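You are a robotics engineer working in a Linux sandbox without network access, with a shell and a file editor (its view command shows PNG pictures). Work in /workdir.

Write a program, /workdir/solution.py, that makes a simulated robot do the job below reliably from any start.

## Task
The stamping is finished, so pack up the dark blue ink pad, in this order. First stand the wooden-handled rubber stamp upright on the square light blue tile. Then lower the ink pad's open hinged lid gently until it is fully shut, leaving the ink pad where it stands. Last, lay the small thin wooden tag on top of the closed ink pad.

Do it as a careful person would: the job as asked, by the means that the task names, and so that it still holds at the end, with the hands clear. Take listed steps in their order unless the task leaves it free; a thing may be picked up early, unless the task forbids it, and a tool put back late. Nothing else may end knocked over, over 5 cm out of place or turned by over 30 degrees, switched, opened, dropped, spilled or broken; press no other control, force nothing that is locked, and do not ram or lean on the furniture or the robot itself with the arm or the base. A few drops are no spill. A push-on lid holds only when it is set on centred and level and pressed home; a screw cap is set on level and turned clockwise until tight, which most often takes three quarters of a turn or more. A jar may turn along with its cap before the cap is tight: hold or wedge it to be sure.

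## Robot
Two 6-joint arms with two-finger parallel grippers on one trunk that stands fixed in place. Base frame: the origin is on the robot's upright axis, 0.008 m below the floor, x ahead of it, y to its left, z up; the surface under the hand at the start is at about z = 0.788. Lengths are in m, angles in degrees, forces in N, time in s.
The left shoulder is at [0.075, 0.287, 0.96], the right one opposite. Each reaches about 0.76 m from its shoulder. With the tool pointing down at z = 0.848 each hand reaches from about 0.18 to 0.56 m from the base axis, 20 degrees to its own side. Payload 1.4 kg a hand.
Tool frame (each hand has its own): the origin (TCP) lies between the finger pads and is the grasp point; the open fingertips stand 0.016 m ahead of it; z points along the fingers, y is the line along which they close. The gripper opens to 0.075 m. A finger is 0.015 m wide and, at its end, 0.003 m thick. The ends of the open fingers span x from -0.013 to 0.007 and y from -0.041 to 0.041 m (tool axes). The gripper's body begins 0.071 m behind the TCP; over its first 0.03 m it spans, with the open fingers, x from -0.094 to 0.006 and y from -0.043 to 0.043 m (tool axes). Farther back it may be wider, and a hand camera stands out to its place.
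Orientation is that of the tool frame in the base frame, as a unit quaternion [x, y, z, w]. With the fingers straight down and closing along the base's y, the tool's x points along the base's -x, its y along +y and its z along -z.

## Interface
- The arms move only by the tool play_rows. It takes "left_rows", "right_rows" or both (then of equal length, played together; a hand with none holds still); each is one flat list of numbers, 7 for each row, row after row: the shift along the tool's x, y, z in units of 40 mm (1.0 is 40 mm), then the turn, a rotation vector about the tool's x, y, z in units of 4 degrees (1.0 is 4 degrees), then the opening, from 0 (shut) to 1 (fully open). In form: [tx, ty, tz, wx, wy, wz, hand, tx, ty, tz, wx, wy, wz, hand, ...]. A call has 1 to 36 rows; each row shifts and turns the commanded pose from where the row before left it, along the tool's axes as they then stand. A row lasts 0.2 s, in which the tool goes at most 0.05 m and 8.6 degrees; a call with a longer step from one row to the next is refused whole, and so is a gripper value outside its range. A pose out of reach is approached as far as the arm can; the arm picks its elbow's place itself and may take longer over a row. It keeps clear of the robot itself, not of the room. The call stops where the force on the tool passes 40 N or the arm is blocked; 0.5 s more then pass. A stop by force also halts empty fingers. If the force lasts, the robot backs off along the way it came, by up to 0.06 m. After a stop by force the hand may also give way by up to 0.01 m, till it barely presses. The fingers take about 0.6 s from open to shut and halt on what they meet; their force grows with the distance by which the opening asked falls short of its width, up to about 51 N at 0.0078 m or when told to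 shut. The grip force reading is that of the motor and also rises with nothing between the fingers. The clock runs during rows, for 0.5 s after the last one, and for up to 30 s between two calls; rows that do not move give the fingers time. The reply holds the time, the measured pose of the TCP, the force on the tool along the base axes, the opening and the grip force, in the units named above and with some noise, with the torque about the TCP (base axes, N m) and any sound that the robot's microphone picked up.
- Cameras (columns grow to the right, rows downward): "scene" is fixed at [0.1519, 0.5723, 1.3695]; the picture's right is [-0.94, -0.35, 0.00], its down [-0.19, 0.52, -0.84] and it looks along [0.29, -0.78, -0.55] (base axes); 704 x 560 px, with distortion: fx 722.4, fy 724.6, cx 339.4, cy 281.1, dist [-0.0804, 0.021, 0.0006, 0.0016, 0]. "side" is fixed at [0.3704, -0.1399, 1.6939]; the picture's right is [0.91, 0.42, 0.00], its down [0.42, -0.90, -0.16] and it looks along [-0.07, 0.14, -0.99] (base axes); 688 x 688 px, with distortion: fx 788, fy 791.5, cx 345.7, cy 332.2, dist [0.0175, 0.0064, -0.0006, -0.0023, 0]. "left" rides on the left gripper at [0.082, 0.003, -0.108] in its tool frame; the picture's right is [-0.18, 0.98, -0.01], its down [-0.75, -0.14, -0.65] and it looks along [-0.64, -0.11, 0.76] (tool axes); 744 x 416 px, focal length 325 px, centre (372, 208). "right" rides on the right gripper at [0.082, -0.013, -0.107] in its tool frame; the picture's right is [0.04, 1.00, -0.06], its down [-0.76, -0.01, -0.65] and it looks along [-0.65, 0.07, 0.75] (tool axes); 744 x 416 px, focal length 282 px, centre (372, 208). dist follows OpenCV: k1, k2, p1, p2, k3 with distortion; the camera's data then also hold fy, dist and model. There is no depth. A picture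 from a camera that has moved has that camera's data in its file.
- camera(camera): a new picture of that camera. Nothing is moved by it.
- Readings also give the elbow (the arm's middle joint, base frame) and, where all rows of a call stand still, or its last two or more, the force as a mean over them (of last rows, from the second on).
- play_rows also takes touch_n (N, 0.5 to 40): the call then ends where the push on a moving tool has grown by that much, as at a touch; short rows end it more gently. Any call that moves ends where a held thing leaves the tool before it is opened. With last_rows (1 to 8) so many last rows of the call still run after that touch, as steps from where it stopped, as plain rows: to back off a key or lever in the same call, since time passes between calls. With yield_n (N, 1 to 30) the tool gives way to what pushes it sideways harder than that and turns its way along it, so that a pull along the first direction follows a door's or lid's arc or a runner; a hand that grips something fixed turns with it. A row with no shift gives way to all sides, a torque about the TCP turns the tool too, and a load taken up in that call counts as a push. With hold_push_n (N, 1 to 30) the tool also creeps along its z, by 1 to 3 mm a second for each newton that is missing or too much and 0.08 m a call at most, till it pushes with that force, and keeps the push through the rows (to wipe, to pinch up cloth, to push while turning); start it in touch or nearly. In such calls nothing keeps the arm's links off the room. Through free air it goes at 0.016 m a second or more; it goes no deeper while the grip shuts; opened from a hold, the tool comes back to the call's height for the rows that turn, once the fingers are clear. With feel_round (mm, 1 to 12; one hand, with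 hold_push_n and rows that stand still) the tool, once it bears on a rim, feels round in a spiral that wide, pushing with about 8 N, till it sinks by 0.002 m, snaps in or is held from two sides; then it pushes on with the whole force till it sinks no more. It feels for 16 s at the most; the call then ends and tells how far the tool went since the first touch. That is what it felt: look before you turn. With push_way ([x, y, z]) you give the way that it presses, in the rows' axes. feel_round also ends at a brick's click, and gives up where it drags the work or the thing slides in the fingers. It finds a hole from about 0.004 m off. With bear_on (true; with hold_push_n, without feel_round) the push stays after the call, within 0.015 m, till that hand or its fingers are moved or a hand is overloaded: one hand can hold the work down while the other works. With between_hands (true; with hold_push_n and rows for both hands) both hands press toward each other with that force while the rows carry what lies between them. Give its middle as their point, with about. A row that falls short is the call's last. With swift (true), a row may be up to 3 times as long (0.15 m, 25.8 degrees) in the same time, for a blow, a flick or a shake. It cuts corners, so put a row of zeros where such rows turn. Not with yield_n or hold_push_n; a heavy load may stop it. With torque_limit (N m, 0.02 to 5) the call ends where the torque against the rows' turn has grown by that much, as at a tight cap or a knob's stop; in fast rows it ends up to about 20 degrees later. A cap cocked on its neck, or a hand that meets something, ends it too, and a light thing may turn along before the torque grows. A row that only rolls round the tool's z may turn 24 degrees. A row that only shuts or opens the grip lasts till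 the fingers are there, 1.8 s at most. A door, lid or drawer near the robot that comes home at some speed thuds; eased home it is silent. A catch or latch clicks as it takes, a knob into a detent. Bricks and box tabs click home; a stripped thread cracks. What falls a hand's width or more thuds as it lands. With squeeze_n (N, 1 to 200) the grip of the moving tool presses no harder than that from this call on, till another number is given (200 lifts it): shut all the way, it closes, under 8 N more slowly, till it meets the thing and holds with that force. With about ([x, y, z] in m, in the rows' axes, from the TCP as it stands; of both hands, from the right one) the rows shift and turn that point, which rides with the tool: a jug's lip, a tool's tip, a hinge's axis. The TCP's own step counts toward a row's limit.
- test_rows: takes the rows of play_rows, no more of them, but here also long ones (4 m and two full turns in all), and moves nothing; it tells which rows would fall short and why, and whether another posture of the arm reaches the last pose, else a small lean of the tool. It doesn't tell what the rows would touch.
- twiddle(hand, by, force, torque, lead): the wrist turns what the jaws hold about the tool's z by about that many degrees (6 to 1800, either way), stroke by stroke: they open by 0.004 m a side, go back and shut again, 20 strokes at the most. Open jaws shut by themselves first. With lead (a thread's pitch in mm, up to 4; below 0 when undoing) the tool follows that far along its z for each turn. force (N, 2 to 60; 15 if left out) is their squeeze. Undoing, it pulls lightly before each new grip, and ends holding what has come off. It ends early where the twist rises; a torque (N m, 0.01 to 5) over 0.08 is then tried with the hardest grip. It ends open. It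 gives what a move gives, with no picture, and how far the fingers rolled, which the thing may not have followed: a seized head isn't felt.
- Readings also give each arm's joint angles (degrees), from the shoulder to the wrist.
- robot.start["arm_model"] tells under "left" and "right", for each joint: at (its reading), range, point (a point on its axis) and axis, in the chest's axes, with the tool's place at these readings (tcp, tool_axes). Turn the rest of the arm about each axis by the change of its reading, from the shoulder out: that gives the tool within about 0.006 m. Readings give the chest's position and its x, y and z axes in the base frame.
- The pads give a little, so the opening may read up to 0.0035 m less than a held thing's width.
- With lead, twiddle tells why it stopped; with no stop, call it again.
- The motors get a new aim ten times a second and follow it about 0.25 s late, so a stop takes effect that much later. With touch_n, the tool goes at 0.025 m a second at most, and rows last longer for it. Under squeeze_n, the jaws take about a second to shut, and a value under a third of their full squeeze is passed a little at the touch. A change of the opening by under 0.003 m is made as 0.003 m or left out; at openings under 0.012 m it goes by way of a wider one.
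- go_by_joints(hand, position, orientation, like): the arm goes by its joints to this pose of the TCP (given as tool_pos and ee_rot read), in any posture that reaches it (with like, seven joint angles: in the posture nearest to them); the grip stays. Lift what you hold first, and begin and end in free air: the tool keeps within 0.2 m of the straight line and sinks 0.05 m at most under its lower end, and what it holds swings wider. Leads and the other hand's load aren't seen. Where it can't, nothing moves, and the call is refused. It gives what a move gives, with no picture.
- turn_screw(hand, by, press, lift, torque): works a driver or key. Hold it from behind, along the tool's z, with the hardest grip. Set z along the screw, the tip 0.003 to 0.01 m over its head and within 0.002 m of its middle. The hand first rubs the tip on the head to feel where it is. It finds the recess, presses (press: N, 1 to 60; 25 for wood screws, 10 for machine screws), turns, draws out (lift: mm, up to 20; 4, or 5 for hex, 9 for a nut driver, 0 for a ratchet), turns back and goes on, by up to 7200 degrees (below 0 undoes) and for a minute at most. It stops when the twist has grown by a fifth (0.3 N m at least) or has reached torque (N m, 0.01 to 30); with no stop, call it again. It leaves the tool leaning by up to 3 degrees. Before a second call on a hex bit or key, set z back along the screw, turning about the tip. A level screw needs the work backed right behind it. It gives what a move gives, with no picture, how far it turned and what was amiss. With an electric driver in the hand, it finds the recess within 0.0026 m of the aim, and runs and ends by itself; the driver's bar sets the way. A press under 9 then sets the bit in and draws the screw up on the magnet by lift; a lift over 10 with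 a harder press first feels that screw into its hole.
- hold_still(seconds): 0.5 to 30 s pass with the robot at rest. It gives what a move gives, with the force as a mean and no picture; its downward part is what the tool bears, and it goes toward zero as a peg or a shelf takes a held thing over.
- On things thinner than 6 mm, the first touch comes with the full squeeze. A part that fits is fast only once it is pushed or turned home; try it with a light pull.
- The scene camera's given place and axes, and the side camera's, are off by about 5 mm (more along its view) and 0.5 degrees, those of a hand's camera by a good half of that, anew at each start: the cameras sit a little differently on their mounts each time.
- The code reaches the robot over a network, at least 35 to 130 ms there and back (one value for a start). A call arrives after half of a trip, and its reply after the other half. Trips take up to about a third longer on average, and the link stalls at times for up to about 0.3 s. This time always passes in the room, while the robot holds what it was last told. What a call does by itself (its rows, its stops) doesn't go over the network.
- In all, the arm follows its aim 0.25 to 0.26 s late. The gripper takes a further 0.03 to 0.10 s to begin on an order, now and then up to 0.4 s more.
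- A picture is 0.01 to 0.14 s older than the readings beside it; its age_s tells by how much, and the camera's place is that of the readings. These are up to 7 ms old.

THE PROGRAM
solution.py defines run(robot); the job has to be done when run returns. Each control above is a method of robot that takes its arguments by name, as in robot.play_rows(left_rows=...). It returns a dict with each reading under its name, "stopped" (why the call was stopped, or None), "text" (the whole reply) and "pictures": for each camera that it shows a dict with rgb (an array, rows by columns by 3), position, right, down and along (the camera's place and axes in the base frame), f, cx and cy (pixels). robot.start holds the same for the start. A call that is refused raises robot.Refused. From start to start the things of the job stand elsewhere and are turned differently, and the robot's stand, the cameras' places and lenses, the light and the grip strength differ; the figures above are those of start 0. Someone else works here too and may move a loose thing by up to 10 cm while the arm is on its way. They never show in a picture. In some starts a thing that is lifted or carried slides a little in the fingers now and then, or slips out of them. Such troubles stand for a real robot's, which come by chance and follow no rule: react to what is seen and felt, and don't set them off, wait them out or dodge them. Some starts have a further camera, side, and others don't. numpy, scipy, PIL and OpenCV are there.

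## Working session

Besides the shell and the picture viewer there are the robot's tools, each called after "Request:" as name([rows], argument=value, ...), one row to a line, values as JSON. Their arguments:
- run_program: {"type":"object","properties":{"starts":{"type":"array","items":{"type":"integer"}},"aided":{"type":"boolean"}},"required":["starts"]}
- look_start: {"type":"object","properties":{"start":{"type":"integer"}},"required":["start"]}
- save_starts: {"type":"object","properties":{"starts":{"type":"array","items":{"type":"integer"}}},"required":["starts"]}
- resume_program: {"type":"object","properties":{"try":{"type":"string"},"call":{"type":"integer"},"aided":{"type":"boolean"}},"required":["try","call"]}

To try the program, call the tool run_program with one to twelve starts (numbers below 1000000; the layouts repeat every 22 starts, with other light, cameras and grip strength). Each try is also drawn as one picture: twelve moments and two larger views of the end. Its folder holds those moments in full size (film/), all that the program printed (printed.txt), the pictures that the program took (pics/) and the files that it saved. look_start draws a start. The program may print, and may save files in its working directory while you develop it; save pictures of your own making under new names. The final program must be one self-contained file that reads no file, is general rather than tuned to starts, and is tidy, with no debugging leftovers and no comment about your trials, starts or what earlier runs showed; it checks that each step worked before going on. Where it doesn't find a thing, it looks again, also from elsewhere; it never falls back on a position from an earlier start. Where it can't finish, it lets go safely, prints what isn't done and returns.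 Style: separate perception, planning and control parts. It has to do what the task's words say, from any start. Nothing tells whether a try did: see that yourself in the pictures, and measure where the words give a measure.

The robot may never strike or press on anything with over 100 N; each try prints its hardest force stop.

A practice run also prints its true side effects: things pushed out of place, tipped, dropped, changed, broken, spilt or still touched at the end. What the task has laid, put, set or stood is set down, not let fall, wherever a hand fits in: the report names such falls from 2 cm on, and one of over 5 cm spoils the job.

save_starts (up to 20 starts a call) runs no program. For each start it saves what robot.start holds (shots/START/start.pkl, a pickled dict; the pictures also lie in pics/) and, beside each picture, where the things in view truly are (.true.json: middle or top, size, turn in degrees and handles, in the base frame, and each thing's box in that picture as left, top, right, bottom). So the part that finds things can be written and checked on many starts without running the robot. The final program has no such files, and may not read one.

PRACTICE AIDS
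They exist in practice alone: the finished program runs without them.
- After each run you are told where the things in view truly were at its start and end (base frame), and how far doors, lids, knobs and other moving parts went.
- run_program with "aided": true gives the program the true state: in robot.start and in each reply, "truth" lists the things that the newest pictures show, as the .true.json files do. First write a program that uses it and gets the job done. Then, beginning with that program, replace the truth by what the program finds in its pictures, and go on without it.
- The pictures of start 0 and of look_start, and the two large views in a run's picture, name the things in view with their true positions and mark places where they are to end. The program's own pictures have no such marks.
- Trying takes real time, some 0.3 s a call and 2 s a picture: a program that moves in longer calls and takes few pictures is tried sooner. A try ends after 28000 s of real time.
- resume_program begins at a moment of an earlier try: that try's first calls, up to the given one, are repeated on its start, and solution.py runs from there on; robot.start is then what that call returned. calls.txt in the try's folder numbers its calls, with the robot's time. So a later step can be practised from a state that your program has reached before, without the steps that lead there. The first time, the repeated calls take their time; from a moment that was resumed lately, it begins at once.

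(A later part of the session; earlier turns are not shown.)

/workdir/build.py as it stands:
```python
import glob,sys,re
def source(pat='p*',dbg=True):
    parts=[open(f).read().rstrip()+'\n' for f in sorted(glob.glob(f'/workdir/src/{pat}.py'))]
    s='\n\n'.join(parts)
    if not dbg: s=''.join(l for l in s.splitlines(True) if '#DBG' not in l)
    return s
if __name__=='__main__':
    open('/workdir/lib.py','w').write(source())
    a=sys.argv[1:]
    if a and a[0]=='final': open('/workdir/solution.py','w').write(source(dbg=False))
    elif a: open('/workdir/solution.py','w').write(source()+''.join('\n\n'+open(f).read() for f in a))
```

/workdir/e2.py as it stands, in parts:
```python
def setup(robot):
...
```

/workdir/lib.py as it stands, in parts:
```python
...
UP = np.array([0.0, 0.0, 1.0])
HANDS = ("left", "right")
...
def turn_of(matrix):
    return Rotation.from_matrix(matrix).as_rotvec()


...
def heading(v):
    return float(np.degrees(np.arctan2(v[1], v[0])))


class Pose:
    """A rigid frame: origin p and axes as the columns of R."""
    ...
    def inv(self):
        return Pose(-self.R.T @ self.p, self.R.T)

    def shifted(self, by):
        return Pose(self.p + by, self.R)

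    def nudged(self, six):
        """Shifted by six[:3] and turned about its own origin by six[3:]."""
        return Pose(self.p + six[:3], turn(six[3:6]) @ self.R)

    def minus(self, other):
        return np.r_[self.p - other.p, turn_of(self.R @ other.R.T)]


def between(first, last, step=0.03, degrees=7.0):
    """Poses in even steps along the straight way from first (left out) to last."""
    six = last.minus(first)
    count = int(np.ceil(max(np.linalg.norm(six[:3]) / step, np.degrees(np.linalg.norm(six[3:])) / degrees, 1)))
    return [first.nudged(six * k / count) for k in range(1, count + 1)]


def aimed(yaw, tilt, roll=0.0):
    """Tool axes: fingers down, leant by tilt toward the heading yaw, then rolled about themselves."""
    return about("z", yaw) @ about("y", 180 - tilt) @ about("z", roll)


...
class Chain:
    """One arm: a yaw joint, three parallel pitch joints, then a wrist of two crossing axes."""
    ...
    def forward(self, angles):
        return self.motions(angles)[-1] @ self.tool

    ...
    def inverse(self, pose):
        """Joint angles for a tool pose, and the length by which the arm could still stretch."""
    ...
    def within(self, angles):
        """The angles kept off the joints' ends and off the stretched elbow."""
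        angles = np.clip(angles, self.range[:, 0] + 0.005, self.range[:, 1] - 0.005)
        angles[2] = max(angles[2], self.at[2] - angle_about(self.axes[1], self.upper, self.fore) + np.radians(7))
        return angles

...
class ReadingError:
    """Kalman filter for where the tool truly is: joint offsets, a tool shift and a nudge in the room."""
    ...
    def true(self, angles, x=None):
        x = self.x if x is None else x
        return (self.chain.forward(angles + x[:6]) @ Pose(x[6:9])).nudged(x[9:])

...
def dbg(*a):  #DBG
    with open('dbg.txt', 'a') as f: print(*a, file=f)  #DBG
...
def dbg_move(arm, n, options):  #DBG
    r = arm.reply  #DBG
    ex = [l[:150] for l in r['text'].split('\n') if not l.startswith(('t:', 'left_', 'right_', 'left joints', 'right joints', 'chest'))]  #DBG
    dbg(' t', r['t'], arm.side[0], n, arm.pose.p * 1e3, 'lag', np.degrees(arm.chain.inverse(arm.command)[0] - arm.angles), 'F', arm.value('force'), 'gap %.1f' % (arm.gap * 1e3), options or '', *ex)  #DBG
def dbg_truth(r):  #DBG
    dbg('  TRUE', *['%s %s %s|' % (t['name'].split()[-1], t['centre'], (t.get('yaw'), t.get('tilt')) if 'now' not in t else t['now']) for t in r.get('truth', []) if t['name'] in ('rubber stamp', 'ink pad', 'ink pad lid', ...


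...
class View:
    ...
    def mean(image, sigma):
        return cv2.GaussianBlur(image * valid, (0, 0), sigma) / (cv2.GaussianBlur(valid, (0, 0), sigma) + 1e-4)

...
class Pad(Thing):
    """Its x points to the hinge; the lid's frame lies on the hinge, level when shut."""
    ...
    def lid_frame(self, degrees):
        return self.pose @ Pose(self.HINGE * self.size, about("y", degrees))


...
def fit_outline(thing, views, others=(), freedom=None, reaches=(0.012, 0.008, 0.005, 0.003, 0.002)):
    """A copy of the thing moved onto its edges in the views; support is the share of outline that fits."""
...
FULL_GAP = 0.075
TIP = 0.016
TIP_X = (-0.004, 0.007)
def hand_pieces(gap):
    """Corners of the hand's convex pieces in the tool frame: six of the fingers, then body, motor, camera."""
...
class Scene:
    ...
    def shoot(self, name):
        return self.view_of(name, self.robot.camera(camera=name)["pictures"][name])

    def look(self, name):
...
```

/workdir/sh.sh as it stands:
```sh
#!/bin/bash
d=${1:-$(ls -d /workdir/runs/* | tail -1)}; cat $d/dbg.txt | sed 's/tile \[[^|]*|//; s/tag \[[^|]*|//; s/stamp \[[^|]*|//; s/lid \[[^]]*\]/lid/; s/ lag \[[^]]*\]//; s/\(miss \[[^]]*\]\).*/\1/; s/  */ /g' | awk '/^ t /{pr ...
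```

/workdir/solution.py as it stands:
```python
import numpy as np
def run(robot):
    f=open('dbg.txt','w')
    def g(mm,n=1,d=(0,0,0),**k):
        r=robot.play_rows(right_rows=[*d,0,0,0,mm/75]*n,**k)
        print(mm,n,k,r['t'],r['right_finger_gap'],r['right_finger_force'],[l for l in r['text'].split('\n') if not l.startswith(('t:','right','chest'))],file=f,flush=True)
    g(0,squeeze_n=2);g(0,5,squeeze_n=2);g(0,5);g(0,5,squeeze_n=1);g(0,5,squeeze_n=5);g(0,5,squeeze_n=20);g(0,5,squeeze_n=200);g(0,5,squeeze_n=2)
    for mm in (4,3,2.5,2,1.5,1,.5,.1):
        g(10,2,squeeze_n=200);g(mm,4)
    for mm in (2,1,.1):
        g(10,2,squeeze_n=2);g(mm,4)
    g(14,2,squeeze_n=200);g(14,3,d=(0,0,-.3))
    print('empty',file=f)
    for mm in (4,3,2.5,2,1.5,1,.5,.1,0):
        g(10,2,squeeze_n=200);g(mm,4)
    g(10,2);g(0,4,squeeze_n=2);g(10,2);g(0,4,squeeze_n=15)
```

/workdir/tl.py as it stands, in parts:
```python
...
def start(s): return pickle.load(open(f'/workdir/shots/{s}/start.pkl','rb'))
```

```bash
cd /workdir && cat $(ls -d runs/* | tail -1)/dbg.txt | grep -v '^10 2'
```

```text
0 1 {'squeeze_n': 2} 67.1 0.0018 28.6 ['left_tool_pos: [0.2388, 0.3305, 1.0194]', 'left_ee_rot: [-0.092, 0.995, -0.006, 0.033]', 'left_force: [0.1, 0.4, 0.4]', 'left_mean force: [-0.09, -0.51, -0.23]', 'left_ft_torque: [0.05, 0.0, 0.05]', 'left_finger_gap: 0.075', 'left_finger_force: 0.0', 'left_joint angles: [-10.6, -12.8, 0.0, 106.4, 82.7, 89.0, 0.0]', 'left_elbow: [0.022, 0.2929, 1.217]']
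0 5 {'squeeze_n': 2} 68.7 0.0018 28.7 ['left_tool_pos: [0.2388, 0.3305, 1.0194]', 'left_ee_rot: [-0.092, 0.995, -0.006, 0.033]', 'left_force: [0.4, -0.9, -0.1]', 'left_mean force: [-0.09, -0.53, -0.16]', 'left_ft_torque: [0.03, -0.02, 0.02]', 'left_finger_gap: 0.075', 'left_finger_force: 0.1', 'left_joint angles: [-10.6, -12.8, 0.0, 106.4, 82.7, 89.0, 0.0]', 'left_elbow: [0.022, 0.2929, 1.217]']
0 5 {} 70.3 0.0018 28.9 ['left_tool_pos: [0.2388, 0.3305, 1.0194]', 'left_ee_rot: [-0.092, 0.995, -0.006, 0.033]', 'left_force: [0.5, -0.4, 0.7]', 'left_mean force: [-0.15, -0.4, -0.09]', 'left_ft_torque: [0.02, 0.0, -0.02]', 'left_finger_gap: 0.075', 'left_finger_force: 0.0', 'left_joint angles: [-10.6, -12.8, 0.0, 106.4, 82.7, 89.0, 0.0]', 'left_elbow: [0.022, 0.2929, 1.217]']
0 5 {'squeeze_n': 1} 71.8 0.0018 28.9 ['left_tool_pos: [0.2388, 0.3305, 1.0194]', 'left_ee_rot: [-0.092, 0.995, -0.006, 0.033]', 'left_force: [0.4, -0.2, -0.7]', 'left_mean force: [-0.09, -0.17, -0.06]', 'left_ft_torque: [0.04, 0.0, 0.0]', 'left_finger_gap: 0.075', 'left_finger_force: 0.0', 'left_joint angles: [-10.6, -12.8, 0.0, 106.4, 82.7, 89.0, 0.0]', 'left_elbow: [0.022, 0.2929, 1.217]']
0 5 {'squeeze_n': 5} 73.4 0.0018 28.9 ['left_tool_pos: [0.2388, 0.3305, 1.0194]', 'left_ee_rot: [-0.092, 0.995, -0.006, 0.033]', 'left_force: [0.8, -0.6, -0.1]', 'left_mean force: [-0.05, -0.39, -0.21]', 'left_ft_torque: [0.03, -0.01, 0.0]', 'left_finger_gap: 0.075', 'left_finger_force: 0.1', 'left_joint angles: [-10.6, -12.8, 0.0, 106.4, 82.7, 89.0, 0.0]', 'left_elbow: [0.022, 0.2929, 1.217]']
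0 5 {'squeeze_n': 20} 75.0 0.0018 28.7 ['left_tool_pos: [0.2388, 0.3305, 1.0194]', 'left_ee_rot: [-0.092, 0.995, -0.006, 0.033]', 'left_force: [0.2, 0.4, 0.3]', 'left_mean force: [-0.1, -0.32, -0.12]', 'left_ft_torque: [0.0, 0.01, 0.02]', 'left_finger_gap: 0.075', 'left_finger_force: 0.0', 'left_joint angles: [-10.6, -12.8, 0.0, 106.4, 82.7, 89.0, 0.0]', 'left_elbow: [0.022, 0.2929, 1.217]']
0 5 {'squeeze_n': 200} 76.5 0.0018 28.7 ['left_tool_pos: [0.2388, 0.3305, 1.0194]', 'left_ee_rot: [-0.092, 0.995, -0.006, 0.033]', 'left_force: [0.4, -0.3, -0.5]', 'left_mean force: [-0.03, -0.1, -0.06]', 'left_ft_torque: [0.0, 0.01, 0.02]', 'left_finger_gap: 0.075', 'left_finger_force: 0.0', 'left_joint angles: [-10.6, -12.8, 0.0, 106.4, 82.7, 89.0, 0.0]', 'left_elbow: [0.022, 0.2929, 1.217]']
0 5 {'squeeze_n': 2} 78.1 0.0018 28.4 ['left_tool_pos: [0.2388, 0.3305, 1.0194]', 'left_ee_rot: [-0.092, 0.995, -0.006, 0.033]', 'left_force: [-0.2, 0.2, -1.1]', 'left_mean force: [-0.11, -0.33, -0.01]', 'left_ft_torque: [0.0, -0.03, -0.03]', 'left_finger_gap: 0.075', 'left_finger_force: 0.1', 'left_joint angles: [-10.6, -12.8, 0.0, 106.4, 82.7, 89.0, 0.0]', 'left_elbow: [0.022, 0.2929, 1.217]']
4 4 {} 80.8 0.0036 0.0 ['left_tool_pos: [0.2388, 0.3305, 1.0194]', 'left_ee_rot: [-0.092, 0.995, -0.006, 0.033]', 'left_force: [-0.3, -1.0, 0.3]', 'left_mean force: [-0.27, -0.42, 0.01]', 'left_ft_torque: [0.02, 0.01, -0.01]', 'left_finger_gap: 0.075', 'left_finger_force: 0.1', 'left_joint angles: [-10.6, -12.8, 0.0, 106.4, 82.7, 89.0, 0.0]', 'left_elbow: [0.022, 0.2929, 1.217]']
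3 4 {} 83.8 0.0036 0.0 ['left_tool_pos: [0.2388, 0.3305, 1.0194]', 'left_ee_rot: [-0.092, 0.995, -0.006, 0.033]', 'left_force: [-0.1, -1.2, -0.7]', 'left_mean force: [-0.02, -0.48, -0.24]', 'left_ft_torque: [0.01, 0.01, -0.02]', 'left_finger_gap: 0.075', 'left_finger_force: 0.1', 'left_joint angles: [-10.6, -12.8, 0.0, 106.4, 82.7, 89.0, 0.0]', 'left_elbow: [0.022, 0.2929, 1.217]']
2.5 4 {} 86.3 0.0021 0.0 ['left_tool_pos: [0.2388, 0.3305, 1.0194]', 'left_ee_rot: [-0.092, 0.995, -0.006, 0.033]', 'left_force: [-0.5, -0.3, -0.3]', 'left_mean force: [-0.34, -0.3, -0.22]', 'left_ft_torque: [-0.02, 0.0, 0.0]', 'left_finger_gap: 0.075', 'left_finger_force: 0.0', 'left_joint angles: [-10.6, -12.8, 0.0, 106.4, 82.7, 89.0, 0.0]', 'left_elbow: [0.022, 0.2929, 1.217]']
2 4 {} 88.9 0.0024 0.0 ['left_tool_pos: [0.2388, 0.3305, 1.0194]', 'left_ee_rot: [-0.092, 0.995, -0.006, 0.033]', 'left_force: [-0.4, -0.7, 0.4]', 'left_mean force: [-0.03, -0.34, -0.13]', 'left_ft_torque: [0.03, -0.01, -0.01]', 'left_finger_gap: 0.075', 'left_finger_force: 0.0', 'left_joint angles: [-10.6, -12.8, 0.0, 106.4, 82.7, 89.0, 0.0]', 'left_elbow: [0.022, 0.2929, 1.217]']
1.5 4 {} 91.6 0.0006 0.0 ['left_tool_pos: [0.2388, 0.3305, 1.0194]', 'left_ee_rot: [-0.092, 0.995, -0.006, 0.033]', 'left_force: [-0.7, -0.5, -0.7]', 'left_mean force: [0.07, -0.37, -0.28]', 'left_ft_torque: [0.02, 0.01, 0.0]', 'left_finger_gap: 0.075', 'left_finger_force: 0.2', 'left_joint angles: [-10.6, -12.8, 0.0, 106.4, 82.7, 89.0, 0.0]', 'left_elbow: [0.022, 0.2929, 1.217]']
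1 4 {} 94.3 0.0 42.1 ['left_tool_pos: [0.2388, 0.3305, 1.0194]', 'left_ee_rot: [-0.092, 0.995, -0.006, 0.033]', 'left_force: [0.1, -1.2, 0.4]', 'left_mean force: [-0.15, -0.51, -0.03]', 'left_ft_torque: [0.02, -0.05, -0.02]', 'left_finger_gap: 0.075', 'left_finger_force: 0.0', 'left_joint angles: [-10.6, -12.8, 0.0, 106.4, 82.7, 89.0, 0.0]', 'left_elbow: [0.022, 0.2929, 1.217]']
0.5 4 {} 97.1 0.0 45.7 ['left_tool_pos: [0.2388, 0.3305, 1.0194]', 'left_ee_rot: [-0.092, 0.995, -0.006, 0.033]', 'left_force: [-0.2, -0.4, -0.5]', 'left_mean force: [0.15, -0.47, -0.03]', 'left_ft_torque: [0.02, 0.04, -0.03]', 'left_finger_gap: 0.075', 'left_finger_force: 0.0', 'left_joint angles: [-10.6, -12.8, 0.0, 106.4, 82.7, 89.0, 0.0]', 'left_elbow: [0.022, 0.2929, 1.217]']
0.1 4 {} 99.8 0.0 45.9 ['left_tool_pos: [0.2388, 0.3305, 1.0194]', 'left_ee_rot: [-0.092, 0.995, -0.006, 0.033]', 'left_force: [-0.7, 0.8, -0.6]', 'left_mean force: [0.0, -0.47, -0.13]', 'left_ft_torque: [-0.02, 0.02, 0.01]', 'left_finger_gap: 0.075', 'left_finger_force: 0.1', 'left_joint angles: [-10.6, -12.8, 0.0, 106.4, 82.7, 89.0, 0.0]', 'left_elbow: [0.022, 0.2929, 1.217]']
2 4 {} 102.6 0.0021 0.0 ['left_tool_pos: [0.2388, 0.3305, 1.0194]', 'left_ee_rot: [-0.092, 0.995, -0.006, 0.033]', 'left_force: [-0.3, -0.5, 0.5]', 'left_mean force: [0.2, -0.23, -0.22]', 'left_ft_torque: [0.04, 0.01, 0.03]', 'left_finger_gap: 0.075', 'left_finger_force: 0.1', 'left_joint angles: [-10.6, -12.8, 0.0, 106.4, 82.7, 89.0, 0.0]', 'left_elbow: [0.022, 0.2929, 1.217]']
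1 4 {} 105.5 0.0 33.7 ['left_tool_pos: [0.2388, 0.3305, 1.0194]', 'left_ee_rot: [-0.092, 0.995, -0.006, 0.033]', 'left_force: [0.2, 0.5, 0.0]', 'left_mean force: [-0.13, -0.5, 0.05]', 'left_ft_torque: [-0.01, -0.02, 0.04]', 'left_finger_gap: 0.075', 'left_finger_force: 0.0', 'left_joint angles: [-10.6, -12.8, 0.0, 106.4, 82.7, 89.0, 0.0]', 'left_elbow: [0.022, 0.2929, 1.217]']
0.1 4 {} 108.2 0.0 35.0 ['left_tool_pos: [0.2388, 0.3305, 1.0194]', 'left_ee_rot: [-0.092, 0.995, -0.006, 0.033]', 'left_force: [0.1, -0.3, -0.3]', 'left_mean force: [-0.33, -0.27, -0.2]', 'left_ft_torque: [0.04, -0.02, -0.01]', 'left_finger_gap: 0.075', 'left_finger_force: 0.0', 'left_joint angles: [-10.6, -12.8, 0.0, 106.4, 82.7, 89.0, 0.0]', 'left_elbow: [0.022, 0.2929, 1.217]']
14 2 {'squeeze_n': 200} 109.4 0.0141 0.0 ['left_tool_pos: [0.2388, 0.3305, 1.0194]', 'left_ee_rot: [-0.092, 0.995, -0.006, 0.033]', 'left_force: [-0.1, 0.1, 0.4]', 'left_mean force: [-0.16, -0.45, -0.01]', 'left_ft_torque: [0.02, -0.02, 0.0]', 'left_finger_gap: 0.075', 'left_finger_force: 0.1', 'left_joint angles: [-10.6, -12.8, 0.0, 106.4, 82.7, 89.0, 0.0]', 'left_elbow: [0.022, 0.2929, 1.217]']
14 3 {} 110.6 0.0141 0.0 ['left_tool_pos: [0.2388, 0.3305, 1.0194]', 'left_ee_rot: [-0.092, 0.995, -0.006, 0.033]', 'left_force: [-0.3, 0.0, 0.2]', 'left_ft_torque: [-0.02, 0.0, 0.01]', 'left_finger_gap: 0.075', 'left_finger_force: 0.1', 'left_joint angles: [-10.6, -12.8, 0.0, 106.4, 82.7, 89.0, 0.0]', 'left_elbow: [0.022, 0.2929, 1.217]']
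empty
4 4 {} 113.1 0.0039 0.0 ['left_tool_pos: [0.2388, 0.3305, 1.0194]', 'left_ee_rot: [-0.092, 0.995, -0.006, 0.033]', 'left_force: [-0.1, 0.1, -0.5]', 'left_mean force: [-0.05, -0.39, 0.17]', 'left_ft_torque: [-0.03, 0.02, -0.01]', 'left_finger_gap: 0.075', 'left_finger_force: 0.0', 'left_joint angles: [-10.6, -12.8, 0.0, 106.4, 82.7, 89.0, 0.0]', 'left_elbow: [0.022, 0.2929, 1.217]']
3 4 {} 115.7 0.0021 0.0 ['left_tool_pos: [0.2388, 0.3305, 1.0194]', 'left_ee_rot: [-0.092, 0.995, -0.006, 0.033]', 'left_force: [-0.3, -0.5, -0.6]', 'left_mean force: [-0.1, -0.14, -0.22]', 'left_ft_torque: [0.01, -0.05, 0.0]', 'left_finger_gap: 0.075', 'left_finger_force: 0.0', 'left_joint angles: [-10.6, -12.8, 0.0, 106.4, 82.7, 89.0, 0.0]', 'left_elbow: [0.022, 0.2929, 1.217]']
2.5 4 {} 118.4 0.0021 0.0 ['left_tool_pos: [0.2388, 0.3305, 1.0194]', 'left_ee_rot: [-0.092, 0.995, -0.006, 0.033]', 'left_force: [-0.5, -0.6, -0.3]', 'left_mean force: [-0.29, -0.4, -0.16]', 'left_ft_torque: [-0.02, -0.04, 0.04]', 'left_finger_gap: 0.075', 'left_finger_force: 0.1', 'left_joint angles: [-10.6, -12.8, 0.0, 106.4, 82.7, 89.0, 0.0]', 'left_elbow: [0.022, 0.2929, 1.217]']
2 4 {} 121.0 0.0021 0.2 ['left_tool_pos: [0.2388, 0.3305, 1.0194]', 'left_ee_rot: [-0.092, 0.995, -0.006, 0.033]', 'left_force: [-0.3, 0.2, 0.3]', 'left_mean force: [0.37, -0.23, -0.13]', 'left_ft_torque: [0.02, 0.02, 0.0]', 'left_finger_gap: 0.075', 'left_finger_force: 0.0', 'left_joint angles: [-10.6, -12.8, 0.0, 106.4, 82.7, 89.0, 0.0]', 'left_elbow: [0.022, 0.2929, 1.217]']
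1.5 4 {} 123.5 0.0021 0.2 ['left_tool_pos: [0.2388, 0.3305, 1.0194]', 'left_ee_rot: [-0.092, 0.995, -0.006, 0.033]', 'left_force: [0.6, -1.2, -0.1]', 'left_mean force: [0.26, -0.31, -0.07]', 'left_ft_torque: [-0.02, -0.03, 0.03]', 'left_finger_gap: 0.075', 'left_finger_force: 0.1', 'left_joint angles: [-10.6, -12.8, 0.0, 106.4, 82.7, 89.0, 0.0]', 'left_elbow: [0.022, 0.2929, 1.217]']
1 4 {} 126.2 0.0 45.7 ['left_tool_pos: [0.2388, 0.3305, 1.0194]', 'left_ee_rot: [-0.092, 0.995, -0.006, 0.033]', 'left_force: [0.4, -1.0, 0.2]', 'left_mean force: [0.18, -0.25, -0.02]', 'left_ft_torque: [-0.03, -0.01, 0.02]', 'left_finger_gap: 0.075', 'left_finger_force: 0.1', 'left_joint angles: [-10.6, -12.8, 0.0, 106.4, 82.7, 89.0, 0.0]', 'left_elbow: [0.022, 0.2929, 1.217]']
0.5 4 {} 129.0 0.0 46.0 ['left_tool_pos: [0.2388, 0.3305, 1.0194]', 'left_ee_rot: [-0.092, 0.995, -0.006, 0.033]', 'left_force: [-0.2, -0.4, -0.2]', 'left_mean force: [-0.11, -0.56, -0.06]', 'left_ft_torque: [0.05, -0.01, 0.02]', 'left_finger_gap: 0.075', 'left_finger_force: 0.0', 'left_joint angles: [-10.6, -12.8, 0.0, 106.4, 82.7, 89.0, 0.0]', 'left_elbow: [0.022, 0.2929, 1.217]']
0.1 4 {} 131.7 0.0 45.9 ['left_tool_pos: [0.2388, 0.3305, 1.0194]', 'left_ee_rot: [-0.092, 0.995, -0.006, 0.033]', 'left_force: [0.2, -0.2, 0.2]', 'left_mean force: [-0.01, -0.53, -0.11]', 'left_ft_torque: [0.02, 0.01, 0.01]', 'left_finger_gap: 0.075', 'left_finger_force: 0.1', 'left_joint angles: [-10.6, -12.8, 0.0, 106.4, 82.7, 89.0, 0.0]', 'left_elbow: [0.022, 0.2929, 1.217]']
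0 4 {} 134.2 0.0 46.0 ['left_tool_pos: [0.2388, 0.3305, 1.0194]', 'left_ee_rot: [-0.092, 0.995, -0.006, 0.033]', 'left_force: [0.3, 0.4, 0.1]', 'left_mean force: [-0.03, -0.42, 0.03]', 'left_ft_torque: [-0.02, 0.0, 0.01]', 'left_finger_gap: 0.075', 'left_finger_force: 0.0', 'left_joint angles: [-10.6, -12.8, 0.0, 106.4, 82.7, 89.0, 0.0]', 'left_elbow: [0.022, 0.2929, 1.217]']
0 4 {'squeeze_n': 2} 137.0 0.0 34.6 ['left_tool_pos: [0.2388, 0.3305, 1.0194]', 'left_ee_rot: [-0.092, 0.995, -0.006, 0.033]', 'left_force: [-0.2, -0.5, 0.2]', 'left_mean force: [-0.03, -0.52, -0.18]', 'left_ft_torque: [-0.03, -0.03, -0.01]', 'left_finger_gap: 0.075', 'left_finger_force: 0.2', 'left_joint angles: [-10.6, -12.8, 0.0, 106.4, 82.7, 89.0, 0.0]', 'left_elbow: [0.022, 0.2929, 1.217]']
0 4 {'squeeze_n': 15} 139.9 0.0 34.8 ['left_tool_pos: [0.2388, 0.3305, 1.0194]', 'left_ee_rot: [-0.092, 0.995, -0.006, 0.033]', 'left_force: [-0.3, 0.2, 0.2]', 'left_mean force: [-0.03, -0.4, -0.14]', 'left_ft_torque: [0.0, -0.02, -0.01]', 'left_finger_gap: 0.075', 'left_finger_force: 0.0', 'left_joint angles: [-10.6, -12.8, 0.0, 106.4, 82.7, 89.0, 0.0]', 'left_elbow: [0.022, 0.2929, 1.217]']
```

```bash
cd /workdir && cat > src/p7_arm.py <<'EOF'
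# =============================================================================
# Control: the arms
# =============================================================================


class Setback(Exception):
    """A step did not work; the job looks again and decides how to go on."""


class Arm:
    """Moves one tool along true poses, making up for reading errors and the joints' friction."""

    def __init__(self, robot, side):
        self.robot, self.side, self.reply = robot, side, robot.start
        self.sign = 1 if side == "left" else -1
        chest = Pose(robot.start["chest position"], np.transpose(robot.start["chest axes"]))
        self.chain = Chain(robot.start["arm_model"][side], chest)
        self.error = ReadingError(self.chain)
        self.command = self.read
        self.pressing = None
        self.opening = 1.0
        self.squeeze = 200.0
        self.lag = np.radians(np.outer((-1, 1), (0.27, 0.8, 0.45, 0.3, 0.3, 0.35)))

    def value(self, name):
        return np.array(self.reply[f"{self.side}_{name}"], float)

    @property
    def angles(self):
        return np.radians(self.value("joint angles"))[Chain.USED]

    @property
    def read(self):
        return Pose(self.value("tool_pos"), Rotation.from_quat(self.value("ee_rot")).as_matrix())

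    @property
    def pose(self):
        return self.error.true(self.angles)

    @property
    def gap(self):
        return float(self.value("finger_gap"))

    def bearing(self, point):
        """The heading from this arm's shoulder to the point."""
        return heading(point - self.chain.points[0])

    def room(self, pose):
        return self.error.angles(pose)[1]

    def led(self, poses, contact):
        """Commands for true poses, each joint led by the lag it has shown that way; also the last angles and runs."""
        path = [self.angles if self.pressing is None else self.pressing]
        for pose in poses:
            wanted, room = self.error.angles(pose)
            if room < -0.006:
                raise Setback(f"the {self.side} arm cannot reach there")
            path.append(self.chain.within(wanted))
        rest = self.lag.mean(0)
        lead = np.clip(self.chain.inverse(self.command)[0] - path[0], *self.lag)
        commands, run = [], np.zeros(6)
        for before, wanted in zip(path, path[1:]):
            change = wanted - before
            run = np.where(run * change < 0, 0, run) + change
            aim = rest + (self.lag[1] - rest) * np.clip(run / np.radians(0.15), -1, 1)
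            lead = lead + 0.7 * (aim - lead)
            commands.append(wanted + lead)
        if not contact:
            commands.append(path[-1] + rest)
        return [self.chain.forward(self.chain.within(q)) for q in commands], path[-1], run

    def follow(self, poses, gaps=None, **options):
        return follow({self: poses}, gaps, **options)

    def line(self, *goals, **options):
        return line({self: goals}, **options)

    def settle(self, goal, tolerance=0.0015):
        settle({self: goal}, tolerance)

    def grip(self, gap, squeeze=None, rows=1):
        """Set the fingers, spreading the change over so many rows."""
        self.squeeze = squeeze or self.squeeze
        gaps = np.linspace(self.gap, gap, rows + 1)[1:]
        play({self: [self.command] * (rows + 1)}, np.r_[gaps, gap])


def play(commands, gaps=None, **options):
    """Send each arm's commanded poses as rows, in step with each other; gives the reason if they were stopped."""
    arms, steps = list(commands), []
    last = [arm.command for arm in arms]
    for index, goals in enumerate(zip(*commands.values())):
        count = max(len(between(a, b, 0.045, 8.0)) for a, b in zip(last, goals))
        opening = None if gaps is None else float(np.clip(gaps[min(index, len(gaps) - 1)] / FULL_GAP, 0, 1))
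        steps += [([a.nudged(b.minus(a) * k / count) for a, b in zip(last, goals)], opening) for k in range(1, count + 1)]
        last = goals
    for first in range(0, len(steps), 36):
        rows, ways = {}, {}
        for index, arm in enumerate(arms):
            numbers, way = [], [arm.command]
            for poses, opening in steps[first:first + 36]:
                arm.opening = arm.opening if opening is None else opening
                step = way[-1].inv() @ poses[index]
                numbers += [*step.p / 0.04, *np.degrees(turn_of(step.R)) / 4, arm.opening]
                way.append(poses[index])
            rows[f"{arm.side}_rows"], ways[arm] = [float(v) for v in numbers], way
        reply = arms[0].robot.play_rows(**rows, squeeze_n=min(arm.squeeze for arm in arms), **options)
        stopped, short = reply["stopped"], "short by" in reply["text"]
        for arm, way in ways.items():
            arm.reply, arm.command = reply, way[-1]
            dbg_move(arm, len(way) - 1, options)  #DBG
            if stopped or short:
                fine = [way[0]] + [p for a, b in zip(way, way[1:]) for p in between(a, b, 0.001, 0.5)]
                read = arm.read
                nearest = min(fine, key=lambda p: np.linalg.norm(p.minus(read) * np.repeat((1, 0.03), 3)))
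                arm.command = nearest if stopped else read
        if stopped or short:
            return stopped or "fell short"
    return None


def follow(poses, gaps=None, contact=False, **options):
    """Take each arm through its true poses, one row each; in contact the joints stay loaded at the end."""
    plans = {arm: arm.led(way, contact) for arm, way in poses.items()}
    stopped = play({arm: plan[0] for arm, plan in plans.items()}, gaps, **options)
    for arm, (_, wanted, run) in plans.items():
        arm.pressing = wanted if contact and not stopped else None
        if not (stopped or contact):
            arm.lag += 0.35 * np.clip(wanted - arm.angles, -0.005, 0.005) * (np.outer((-1, 1), run) > np.radians(0.5))
            arm.lag.sort(axis=0)
        dbg('   miss', arm.pose.minus(poses[arm][-1]) * np.repeat((1000, 57.3), 3), np.degrees(arm.angles - wanted), np.sign(run))  #DBG
    return stopped


def line(goals, step=0.02, **options):
    """Take each arm straight through its goals, at most step (m) in a row, easing off at the last."""
    ways = {}
    for arm, stations in goals.items():
        ends = [arm.pose if arm.pressing is None else arm.error.true(arm.pressing), *stations]
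        way = ends[:1] + [p for a, b in zip(ends, ends[1:]) for p in between(a, b, step, min(7.0, step * 500))]
        last = way[-1].minus(way[-2])
        ways[arm] = way[1:-1] + [way[-2].nudged(last * share) for share in (0.55, 0.87, 1.0)]
    rows = max(len(way) for way in ways.values())
    return follow({arm: way + way[-1:] * (rows - len(way)) for arm, way in ways.items()}, **options)


def settle(goals, tolerance=0.0015):
    """Creep up on the goals until the tools are there."""
    for _ in range(2):
        off = {arm: [goal] for arm, goal in goals.items() if np.linalg.norm(arm.pose.p - goal.p) > tolerance}
        if off:
            line(off, step=0.004)
EOF
cat > e4.py <<'EOF'
TIPS=np.array([(x,y,TIP) for x in TIP_X for y in(-.003,.003)])
def side_touch(pad,phi,sign,r,R,press=0):
    inward=-sign*pad.pose.R[:,1]
    c=TIPS@R.T;k=np.argmax(c@inward);rise=c[k,2]-c[:,2].min()
    depth=min(.0042,.0075-rise)
    at=pad.lid_frame(phi)@np.array([-r,sign*Pad.WIDTH/2*pad.size,depth])
    return Pose(at-c[k]+inward*press,R)
def choose(a,pad,r,z):
    best=None
    H=np.vstack(hand_pieces(0));inward=-a.sign*pad.pose.R[:,1]
    b=a.bearing(pad.lid_frame(180)@np.array([-r,a.sign*.054,0]))
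    for dy in(0,10,20,30):
      for t in range(35,76,5):
        for ro in(20,35,50,65):
            R=aimed(b-a.sign*dy,t,-a.sign*ro);P=side_touch(pad,180,a.sign,r,R)
            room=a.room(P)
            if room<.003: continue
            W=P@H
            if W[H[:,2]<-.03,2].min()<z+.008: continue
            m=min(R[:,0]@inward,abs(R[:,1]@inward),R[:,2]@inward-.17*abs(R[:,1]@inward))
            cam=((W-P.p)@inward).max()
            sc=min(m,.4)-max(0,cam-.025)*10+min(room,.02)*5
            if best is None or sc>best[0]: best=(sc,R,dy,t,ro,m,cam,room)
    return best
def rise2(arms,sc,pad):
    A=list(arms.values())
    for r in(.052,.045,.038,.03,.024,.02):
        ch={a:choose(a,pad,r,sc.z) for a in A}
        if all(c and c[0]>.15 for c in ch.values()): break
    dbg('rise',r,[np.round(c[2:],3).tolist() for c in ch.values()])
    at=lambda a,phi,press=0: side_touch(pad,phi,a.sign,r,ch[a][1],press)
    line({a:[a.pose.shifted(UP*.03),at(a,180,-.015).shifted(UP*.07-ch[a][1][:,2]*.03),at(a,180,-.012).shifted(UP*.012)] for a in A},step=.03,gaps=[0])
    pad=fit_outline(pad,[sc.look(s) for s in HANDS]);dbg('pad',pad.foot*1e3,pad.lid,pad.support)
    line({a:[at(a,180,-.005)] for a in A},step=.004);settle({a:at(a,180,-.005) for a in A});dbg_truth(A[0].reply)
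    pr=.008
    line({a:[at(a,180,pr)] for a in A},step=.003,contact=True);[sc.look(s) for s in HANDS+('scene',)];dbg_truth(A[0].reply)
    phi=180
    for to in [165,145,125,105,83,60,40,20,10,4]:
        follow({a:[at(a,x,pr) for x in np.linspace(phi,to,7)[1:]] for a in A},contact=True);phi=to;dbg(to);dbg_truth(A[0].reply)
        if to in(125,83,20): sc.look('right');sc.shoot('scene')
    line({a:[at(a,4,-.01)] for a in A},step=.003);dbg_truth(A[0].reply)
    line({a:[at(a,4,-.02).shifted(UP*.04)] for a in A})
def run(robot):
    arms,sc,(pad,st,tile,tag)=setup(robot)
    rise2(arms,sc,pad)
EOF
python3 build.py e2.py e4.py; python3 -c "
from lib import *
print(aimed(0,50,40))"
```

```text
[[-0.5  0.4  0.8]
 [ 0.6  0.8  0. ]
 [-0.6  0.5 -0.6]]
```

Request:
run_program(starts=[4,7], aided=true)

```text
start 4: the program ran to its end; ended at 67 s after 42 calls; force stops 0; side effects: none; picture: runs/010_start4/film.png
truly, at the start (base frame, m): rubber stamp middle [0.489, -0.027, 0.83], turned -84.0 degrees; drip tile middle [0.388, -0.201, 0.785], turned -116.0 degrees; ink pad lid middle [0.535, -0.022, 0.784], turned to 180.0 degrees (shut 0.0, open 180.0); wooden tag middle [0.454, 0.151, 0.783], turned -5.0 degrees; ink pad middle [0.462, -0.029, 0.789], turned -84.0 degrees; button middle [0.505, -0.216, 0.783], turned -41.0 degrees; button middle [0.531, -0.207, 0.783], turned 17.0 degrees; short jute-wrapped can middle [0.597, 0.107, 0.815], turned -139.0 degrees; button middle [0.525, -0.294, 0.783], turned 125.0 degrees; button middle [0.562, -0.235, 0.783], turned 68.0 degrees; wide blue brush middle [0.486, 0.373, 0.788], turned -68.0 degrees
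truly, at the end (base frame, m): rubber stamp middle [0.389, -0.202, 0.822], turned -84.0 degrees; drip tile middle [0.388, -0.201, 0.785], turned -116.0 degrees; ink pad lid middle [0.448, -0.031, 0.797], turned to 3.7 degrees (shut 0.0, open 180.0); wooden tag middle [0.454, 0.151, 0.783], turned -5.0 degrees; ink pad middle [0.447, -0.031, 0.789], turned -83.0 degrees; button middle [0.505, -0.216, 0.783], turned -41.0 degrees; button middle [0.531, -0.207, 0.783], turned 17.0 degrees; button middle [0.562, -0.235, 0.783], turned 68.0 degrees; short jute-wrapped can middle [0.599, 0.106, 0.815], turned -139.0 degrees; button middle [0.525, -0.294, 0.783], turned 125.0 degrees; tall jute-wrapped can middle [0.667, 0.136, 0.836], turned -76.0 degrees; button middle [0.622, -0.294, 0.783], turned -8.0 degrees; crayon middle [0.513, -0.389, 0.786], turned -63.0 degrees; red paint pot middle [0.622, 0.286, 0.804], turned -100.0 degrees; wide blue brush middle [0.486, 0.373, 0.788], turned -68.0 degrees; hot glue gun middle [0.618, -0.43, 0.834], turned 41.0 degrees
truly, parts that move: ink pad lid turns from 0 (shut) to 180 (open) degrees: 180 at the start, 3.5 to 180 on the way, 3.7 at the end; loaded hot glue stick slides from 0 (shut) to 46 (open) mm: 0 at the start, 0 to 0 on the way, 0 at the end; glue gun trigger turns from 0 (shut) to 24 (open) degrees: -0 at the start, -0 to -0 on the way, -0 at the end

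start 7: the program crashed; ended at 48 s after 26 calls; force stops 0; side effects: ink pad lid is still touched; picture: runs/010_start7/film.png
truly, at the start (base frame, m): rubber stamp middle [0.719, 0.041, 0.835], turned -90.0 degrees; drip tile middle [0.594, -0.044, 0.79], turned 172.0 degrees; ink pad lid middle [0.766, 0.041, 0.79], turned to 180.0 degrees (shut 0.0, open 180.0); wooden tag middle [0.522, 0.252, 0.789], turned -17.0 degrees; ink pad middle [0.693, 0.041, 0.794], turned -90.0 degrees
truly, at the end (base frame, m): rubber stamp middle [0.718, 0.038, 0.835], turned -90.0 degrees; drip tile middle [0.594, -0.044, 0.79], turned 172.0 degrees; ink pad lid middle [0.766, 0.037, 0.79], turned to 180.0 degrees (shut 0.0, open 180.0); wooden tag middle [0.522, 0.252, 0.789], turned -17.0 degrees; ink pad middle [0.693, 0.039, 0.794], turned -91.0 degrees; short jute-wrapped can middle [0.806, 0.142, 0.82], turned -93.0 degrees; button middle [0.742, -0.124, 0.789], turned -43.0 degrees; button middle [0.779, -0.113, 0.789], turned -97.0 degrees; tall jute-wrapped can middle [0.88, 0.143, 0.845], turned -44.0 degrees; button middle [0.814, -0.161, 0.789], turned 7.0 degrees; button middle [0.713, -0.223, 0.789], turned 81.0 degrees; button middle [0.785, -0.262, 0.789], turned 24.0 degrees; red paint pot middle [0.857, 0.365, 0.81], turned -45.0 degrees; glue brush middle [1.072, 0.156, 0.791], turned -139.0 degrees; hot glue gun middle [0.861, -0.348, 0.839], turned 90.0 degrees; wide blue brush middle [0.743, 0.466, 0.793], turned -76.0 degrees
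truly, parts that move: ink pad lid turns from 0 (shut) to 180 (open) degrees: 180 at the start, 180 to 180 on the way, 180 at the end; glue gun trigger turns from 0 (shut) to 24 (open) degrees: -0 at the start, -0 to -0 on the way, -0 at the end
Traceback (most recent call last):
  File "solution.py", line 1000, in run
    rise2(arms,sc,pad)
    ~~~~~^^^^^^^^^^^^^
  File "solution.py", line 994, in rise2
    follow({a:[at(a,x,pr) for x in np.linspace(phi,to,7)[1:]] for a in A},contact=True);phi=to;dbg(to);dbg_truth(A[0].reply)
    ~~~~~~^^^^^^^^^^^^^^^^^^^^^^^^^^^^^^^^^^^^^^^^^^^^^^^^^^^^^^^^^^^^^^^^^^^^^^^^^^^^^
  File "solution.py", line 897, in follow
    plans = {arm: arm.led(way, contact) for arm, way in poses.items()}
                  ~~~~~~~^^^^^^^^^^^^^^
  File "solution.py", line 830, in led
    raise Setback(f"the {self.side} arm cannot reach there")
<run_path>.Setback: the right arm cannot reach there
```

```bash
cd /workdir && for d in $(ls -d runs/* | tail -2); do echo $d; ./sh.sh $d | sed -n '/rise/,$p' | cut -c1-330; done
```

```text
runs/010_start4
 t 31.6 r 11 [ 356.6 -205.2 906.9] F [0.4 0.7 0.2] gap 60.3   miss [-0.4 1.1 -0.3 0.1 -0.3 0.2] look right (233, 227, 0.08) True [-0.3 0.3 -0.1 0.1 -0. 0. ]  TRUE lid 180.0| pad [0.462, -0.029, 0.789] (-84.0, 0)| rise 0.052 [[10.0, 50.0, 65.0, 0.419, 0.014, 0.098], [30.0, 50.0, 65.0, 0.398, 0.014, 0.086]] 
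 t 37.1 l 22 [537. 57.5 808.5] F [-0.1 0.6 0.4] gap 0.0  
 t 37.1 r 22 [ 559.6 -102.5 808.6] F [ 3.3 0.6 -0.2] gap 0.0   miss [-2.3 0.2 -1. 0.1 0.6 0.2]  miss [ 3. 0.4 -1. 0.1 -0.1 -0.3] look left (329, 308, 0.16) True [-1.1 3.7 1.3 -0. 0.1 -0.4] look right (409, 385, 0.13) True [ 0.9 -2.3 -0.7 -0.2 0.2 -0.5] pad [462. -31.1 782.4] 180.06290354718143 0.9545454545454546 
 t 40.2 l 8 [539. 51.2 798.1] F [-1.6 2.4 0.2] gap 0.0  
 t 40.2 r 8 [555.8 -97.2 797.5] F [0.3 0.2 0.1] gap 0.0   miss [-1. 0.5 0.5 0.1 0.3 -0.3]  miss [ 0.4 -0.9 -0.1 0.1 -0. -0.2]  TRUE lid 180.0| pad [0.462, -0.029, 0.789] (-84.0, 0)| 
 t 42.1 l 7 [544. 44.9 798.3] F [-4.5 5.4 3.1] gap 0.0  
 t 42.1 r 7 [555.6 -90.1 796.5] F [-2.1 -4.3 3.8] gap 0.0   miss [2.7 7.2 0.7 0.4 0. 0.8]  miss [ 1.5 -6.8 -1. -0. 0.3 -0.8] look left (346, 273, 0.17) True [ 0.6 1.2 -0.6 0.1 -0. 0. ] look right (275, 254, 0.18) True [ 0.7 -1.1 0.7 -0.1 -0.2 -0.1]  TRUE lid 180.0| pad [0.464, -0.028, 0.789] (-85.0, 0)| 
 t 44.7 l 6 [542. 45.3 805.3] F [ 5.1 0.8 -3.5] gap 0.0  
 t 44.7 r 6 [554.8 -90.3 805. ] F [ 4.8 -0.5 -2.2] gap 0.0   miss [ 1.7 7.7 -5.9 0.8 0.4 1.2]  miss [ 1.6 -6.9 -6.2 -0.6 0.5 -0.8] 165  TRUE lid 172.6| pad [0.463, -0.028, 0.789] (-85.0, 1)| 
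 t 46.5 l 6 [535.6 43.7 823.3] F [ 7. -0.5 -5.5] gap 0.0  
 t 46.5 r 6 [548.6 -92.3 822.9] F [ 4.7 -0.4 -1.9] gap 0.0   miss [ 1.8 6.7 -4.7 1. 0.3 1. ]  miss [ 1.9 -8.2 -5.1 -0.8 0.5 -1. ] 145  TRUE lid 153.0| pad [0.46, -0.029, 0.789] (-85.0, 0)| 
 t 48.3 l 6 [523.2 42.9 837. ] F [ 1. 1.5 -1.5] gap 0.0  
 t 48.3 r 6 [537.7 -92.8 836.8] F [ 5.7 -1.5 -0.8] gap 0.0   miss [ 1.3 7.1 -4.6 1.1 0.4 1.1]  miss [ 2.9 -7.5 -4.9 -1.1 0.1 -1.1] 125  TRUE lid 135.5| pad [0.456, -0.03, 0.789] (-84.0, 0)| look right (331, 325, 0.09) True [-0. -0.4 -0.8 -0.1 0.2 -0.1] 
 t 50.6 l 6 [508.8 41.7 845.9] F [ 3.4 0.4 -1.9] gap 0.0  
 t 50.6 r 6 [523.1 -94.7 846.1] F [ 8.7 -0.2 -2.7] gap 0.0   miss [ 2.7 7.4 -4.4 1.3 0.4 1. ]  miss [ 4.2 -7.9 -4.2 -1.2 -0. -1.2] 105  TRUE lid 119.6| pad [0.452, -0.03, 0.789] (-84.0, 0)| 
 t 52.4 l 6 [490.6 39.8 851.2] F [ 4.1 0.2 -0.4] gap 0.0  
 t 52.4 r 6 [504.9 -96. 851.4] F [ 6. -2.3 -0.7] gap 0.0   miss [ 4.1 7.4 -1.8 1.2 -0.3 1.4]  miss [ 5.5 -7.3 -1.6 -1. -0.4 -1.1] 83  TRUE lid 101.8| pad [0.45, -0.031, 0.789] (-85.0, 0)| look right (329, 319, 0.1) True [ 0.4 -0.2 0.3 0. -0. -0. ] 
 t 54.6 l 6 [470.1 37.6 846. ] F [ 3.6 0.8 -0.6] gap 0.0  
 t 54.6 r 6 [484.2 -98.3 844.8] F [ 5.5 -2. -0.4] gap 0.0   miss [ 3.6 7.2 -1.6 1.2 -0.2 1.4]  miss [ 4.8 -7.7 -2.9 -1.2 -0.5 -1.3] 60  TRUE lid 77.9| pad [0.449, -0.031, 0.789] (-85.0, 0)| 
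 t 56.4 l 6 [452. 36.4 831.6] F [-2.3 3.3 5. ] gap 0.0  
 t 56.4 r 6 [468.4 -99.5 832.8] F [ 4.3 -1.1 -1.6] gap 0.0   miss [-0. 7.4 -5.3 1.3 0.4 1. ]  miss [ 3.5 -7.5 -4.1 -1.3 -0.1 -1.2] 40  TRUE lid 45.7| pad [0.451, -0.03, 0.789] (-84.0, 0)| 
 t 58.2 l 6 [441.4 35.7 812.6] F [1.4 2.3 2.1] gap 0.0  
 t 58.2 r 6 [ 457.2 -100.3 815.3] F [ 0.8 -2.7 0.3] gap 0.0   miss [-0.6 7.7 -9.2 1.5 0.9 0.9]  miss [ 2.3 -7.3 -6.6 -1.5 0.2 -1.2] 20  TRUE lid 13.1| pad [0.452, -0.03, 0.789] (-84.0, 0)| look right (275, 252, 0.13) True [ 0.3 0.2 0.2 0. -0.1 -0.1] 
 t 60.5 l 6 [437.5 35.2 805.9] F [0.9 2.6 4. ] gap 0.0  
 t 60.5 r 6 [ 455.3 -100.4 808.4] F [ 0. -1.3 3. ] gap 0.0   miss [-1.6 7.5 -7.3 1.3 0.7 0.8]  miss [ 3.3 -7. -4.9 -1.3 -0. -1.2] 10  TRUE lid 3.5| pad [0.45, -0.03, 0.789] (-83.0, 0)| 
 t 62.2 l 6 [438. 33.4 803.2] F [0.5 2. 3.6] gap 0.0  
 t 62.2 r 6 [ 454.6 -100.3 803.8] F [ 0.7 -1.3 1.9] gap 0.0   miss [-0.1 5.8 -4.7 1. 0.3 0.8]  miss [ 3.6 -6.9 -4. -1.1 -0.3 -1.2] 4  TRUE lid 4.0| pad [0.45, -0.031, 0.789] (-83.0, 0)| 
 t 64.8 l 10 [435.8 45.8 806.8] F [-1.9 -0.4 -0.3] gap 0.0  
 t 64.8 r 10 [ 453. -111.9 806.2] F [-2.6 0.4 1. ] gap 0.0   miss [-0.5 0.3 -1.1 0.2 0.2 0.1]  miss [ 0.3 -0.5 -1.7 -0.2 -0.1 -0. ]  TRUE lid 3.7| pad [0.447, -0.031, 0.789] (-83.0, 0)| 
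 t 66.6 l 6 [435.9 53.9 847.7] F [ 1.2 -0.8 0.7] gap 0.0  
 t 66.6 r 6 [ 452.9 -120.8 845.6] F [-1.1 -0.1 -2.4] gap 0.0   miss [ 0.5 -1.6 -0.2 0.1 -0.1 0.1]  miss [-0.8 0.5 -2.3 -0.1 0.3 -0. ] 
runs/010_start7
 t 31.3 r 10 [552. -47.7 902.9] F [-2.5 -2.3 -0.4] gap 60.0   miss [-1.4 -0.5 -2.3 -0.1 0. 0.1] look right (325, 311, 0.07) True [ 0.3 -0.7 0.3 -0. -0.1 -0.1]  TRUE lid 180.0| pad [0.693, 0.041, 0.794] (-90.0, 0)| rise 0.02 [[10.0, 55.0, 50.0, 0.237, 0.024, 0.006], [0.0, 55.0, 50.0, 0.186, 0.034, 0.004]] 
 t 38.1 l 26 [738.5 123.1 818.4] F [-3.4 0.7 -1.5] gap 0.0  
 t 38.1 r 26 [737.8 -33.7 811.9] F [-3.3 -1.1 -1. ] gap 0.0   miss [ 0.5 -0.3 3.5 -0.2 -0.2 0.1]  miss [-0.4 -0.5 -3. 0.1 0.1 -0.2] look left 0 False [ 0. 0. 0. 0. -0. 0.] look right 0 False [ 0. 0. 0. 0. -0. -0.] pad [690.6 42.5 787.6] 184.6265054697633 0.25862068965517243 
 t 41.2 l 9 [745.6 117. 807.9] F [-2.3 1.8 8. ] gap 0.0  
 t 41.2 r 9 [736.4 -33. 803.7] F [-6.2 -2. -0.1] gap 0.0   miss [ 1.6 5.9 4.9 -1. -0.5 -0. ]  miss [ 0.6 -0.4 0.7 0.1 -0.5 0.1] 
 t 42.8 l 5 [748.1 118. 809.1] F [-3. 2. 7.5] gap 0.0   miss [ 4.1 6.9 6.1 -1.1 -0.9 0.2] 
 t 44.7 l 6 [748.1 117.6 809.7] F [1.7 2.3 5.6] gap 0.0   miss [ 4.1 6.5 6.7 -1.3 -0.9 0.2]  TRUE lid 180.0| pad [0.693, 0.039, 0.794] (-91.0, 0)| 
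 t 47.3 l 10 [747.6 115.5 808.6] F [-2.9 5.4 9.3] gap 0.0  
 t 47.3 r 10 [735.9 -19.8 802.5] F [-8.5 -3.9 2.3] gap 0.0   miss [ 4.4 17.4 5.6 -0.6 -0.3 1.8]  miss [-0.8 -0.2 -0.5 0.3 -0.3 -0. ] look left 0 False [ 0. 0. 0. 0. 0. -0.] look right (248, 233, 0.17) True [-17.9 -13. 1.2 -0. 0.4 -0.9]  TRUE lid 180.0| pad [0.693, 0.039, 0.794] (-91.0, 0)| 
```

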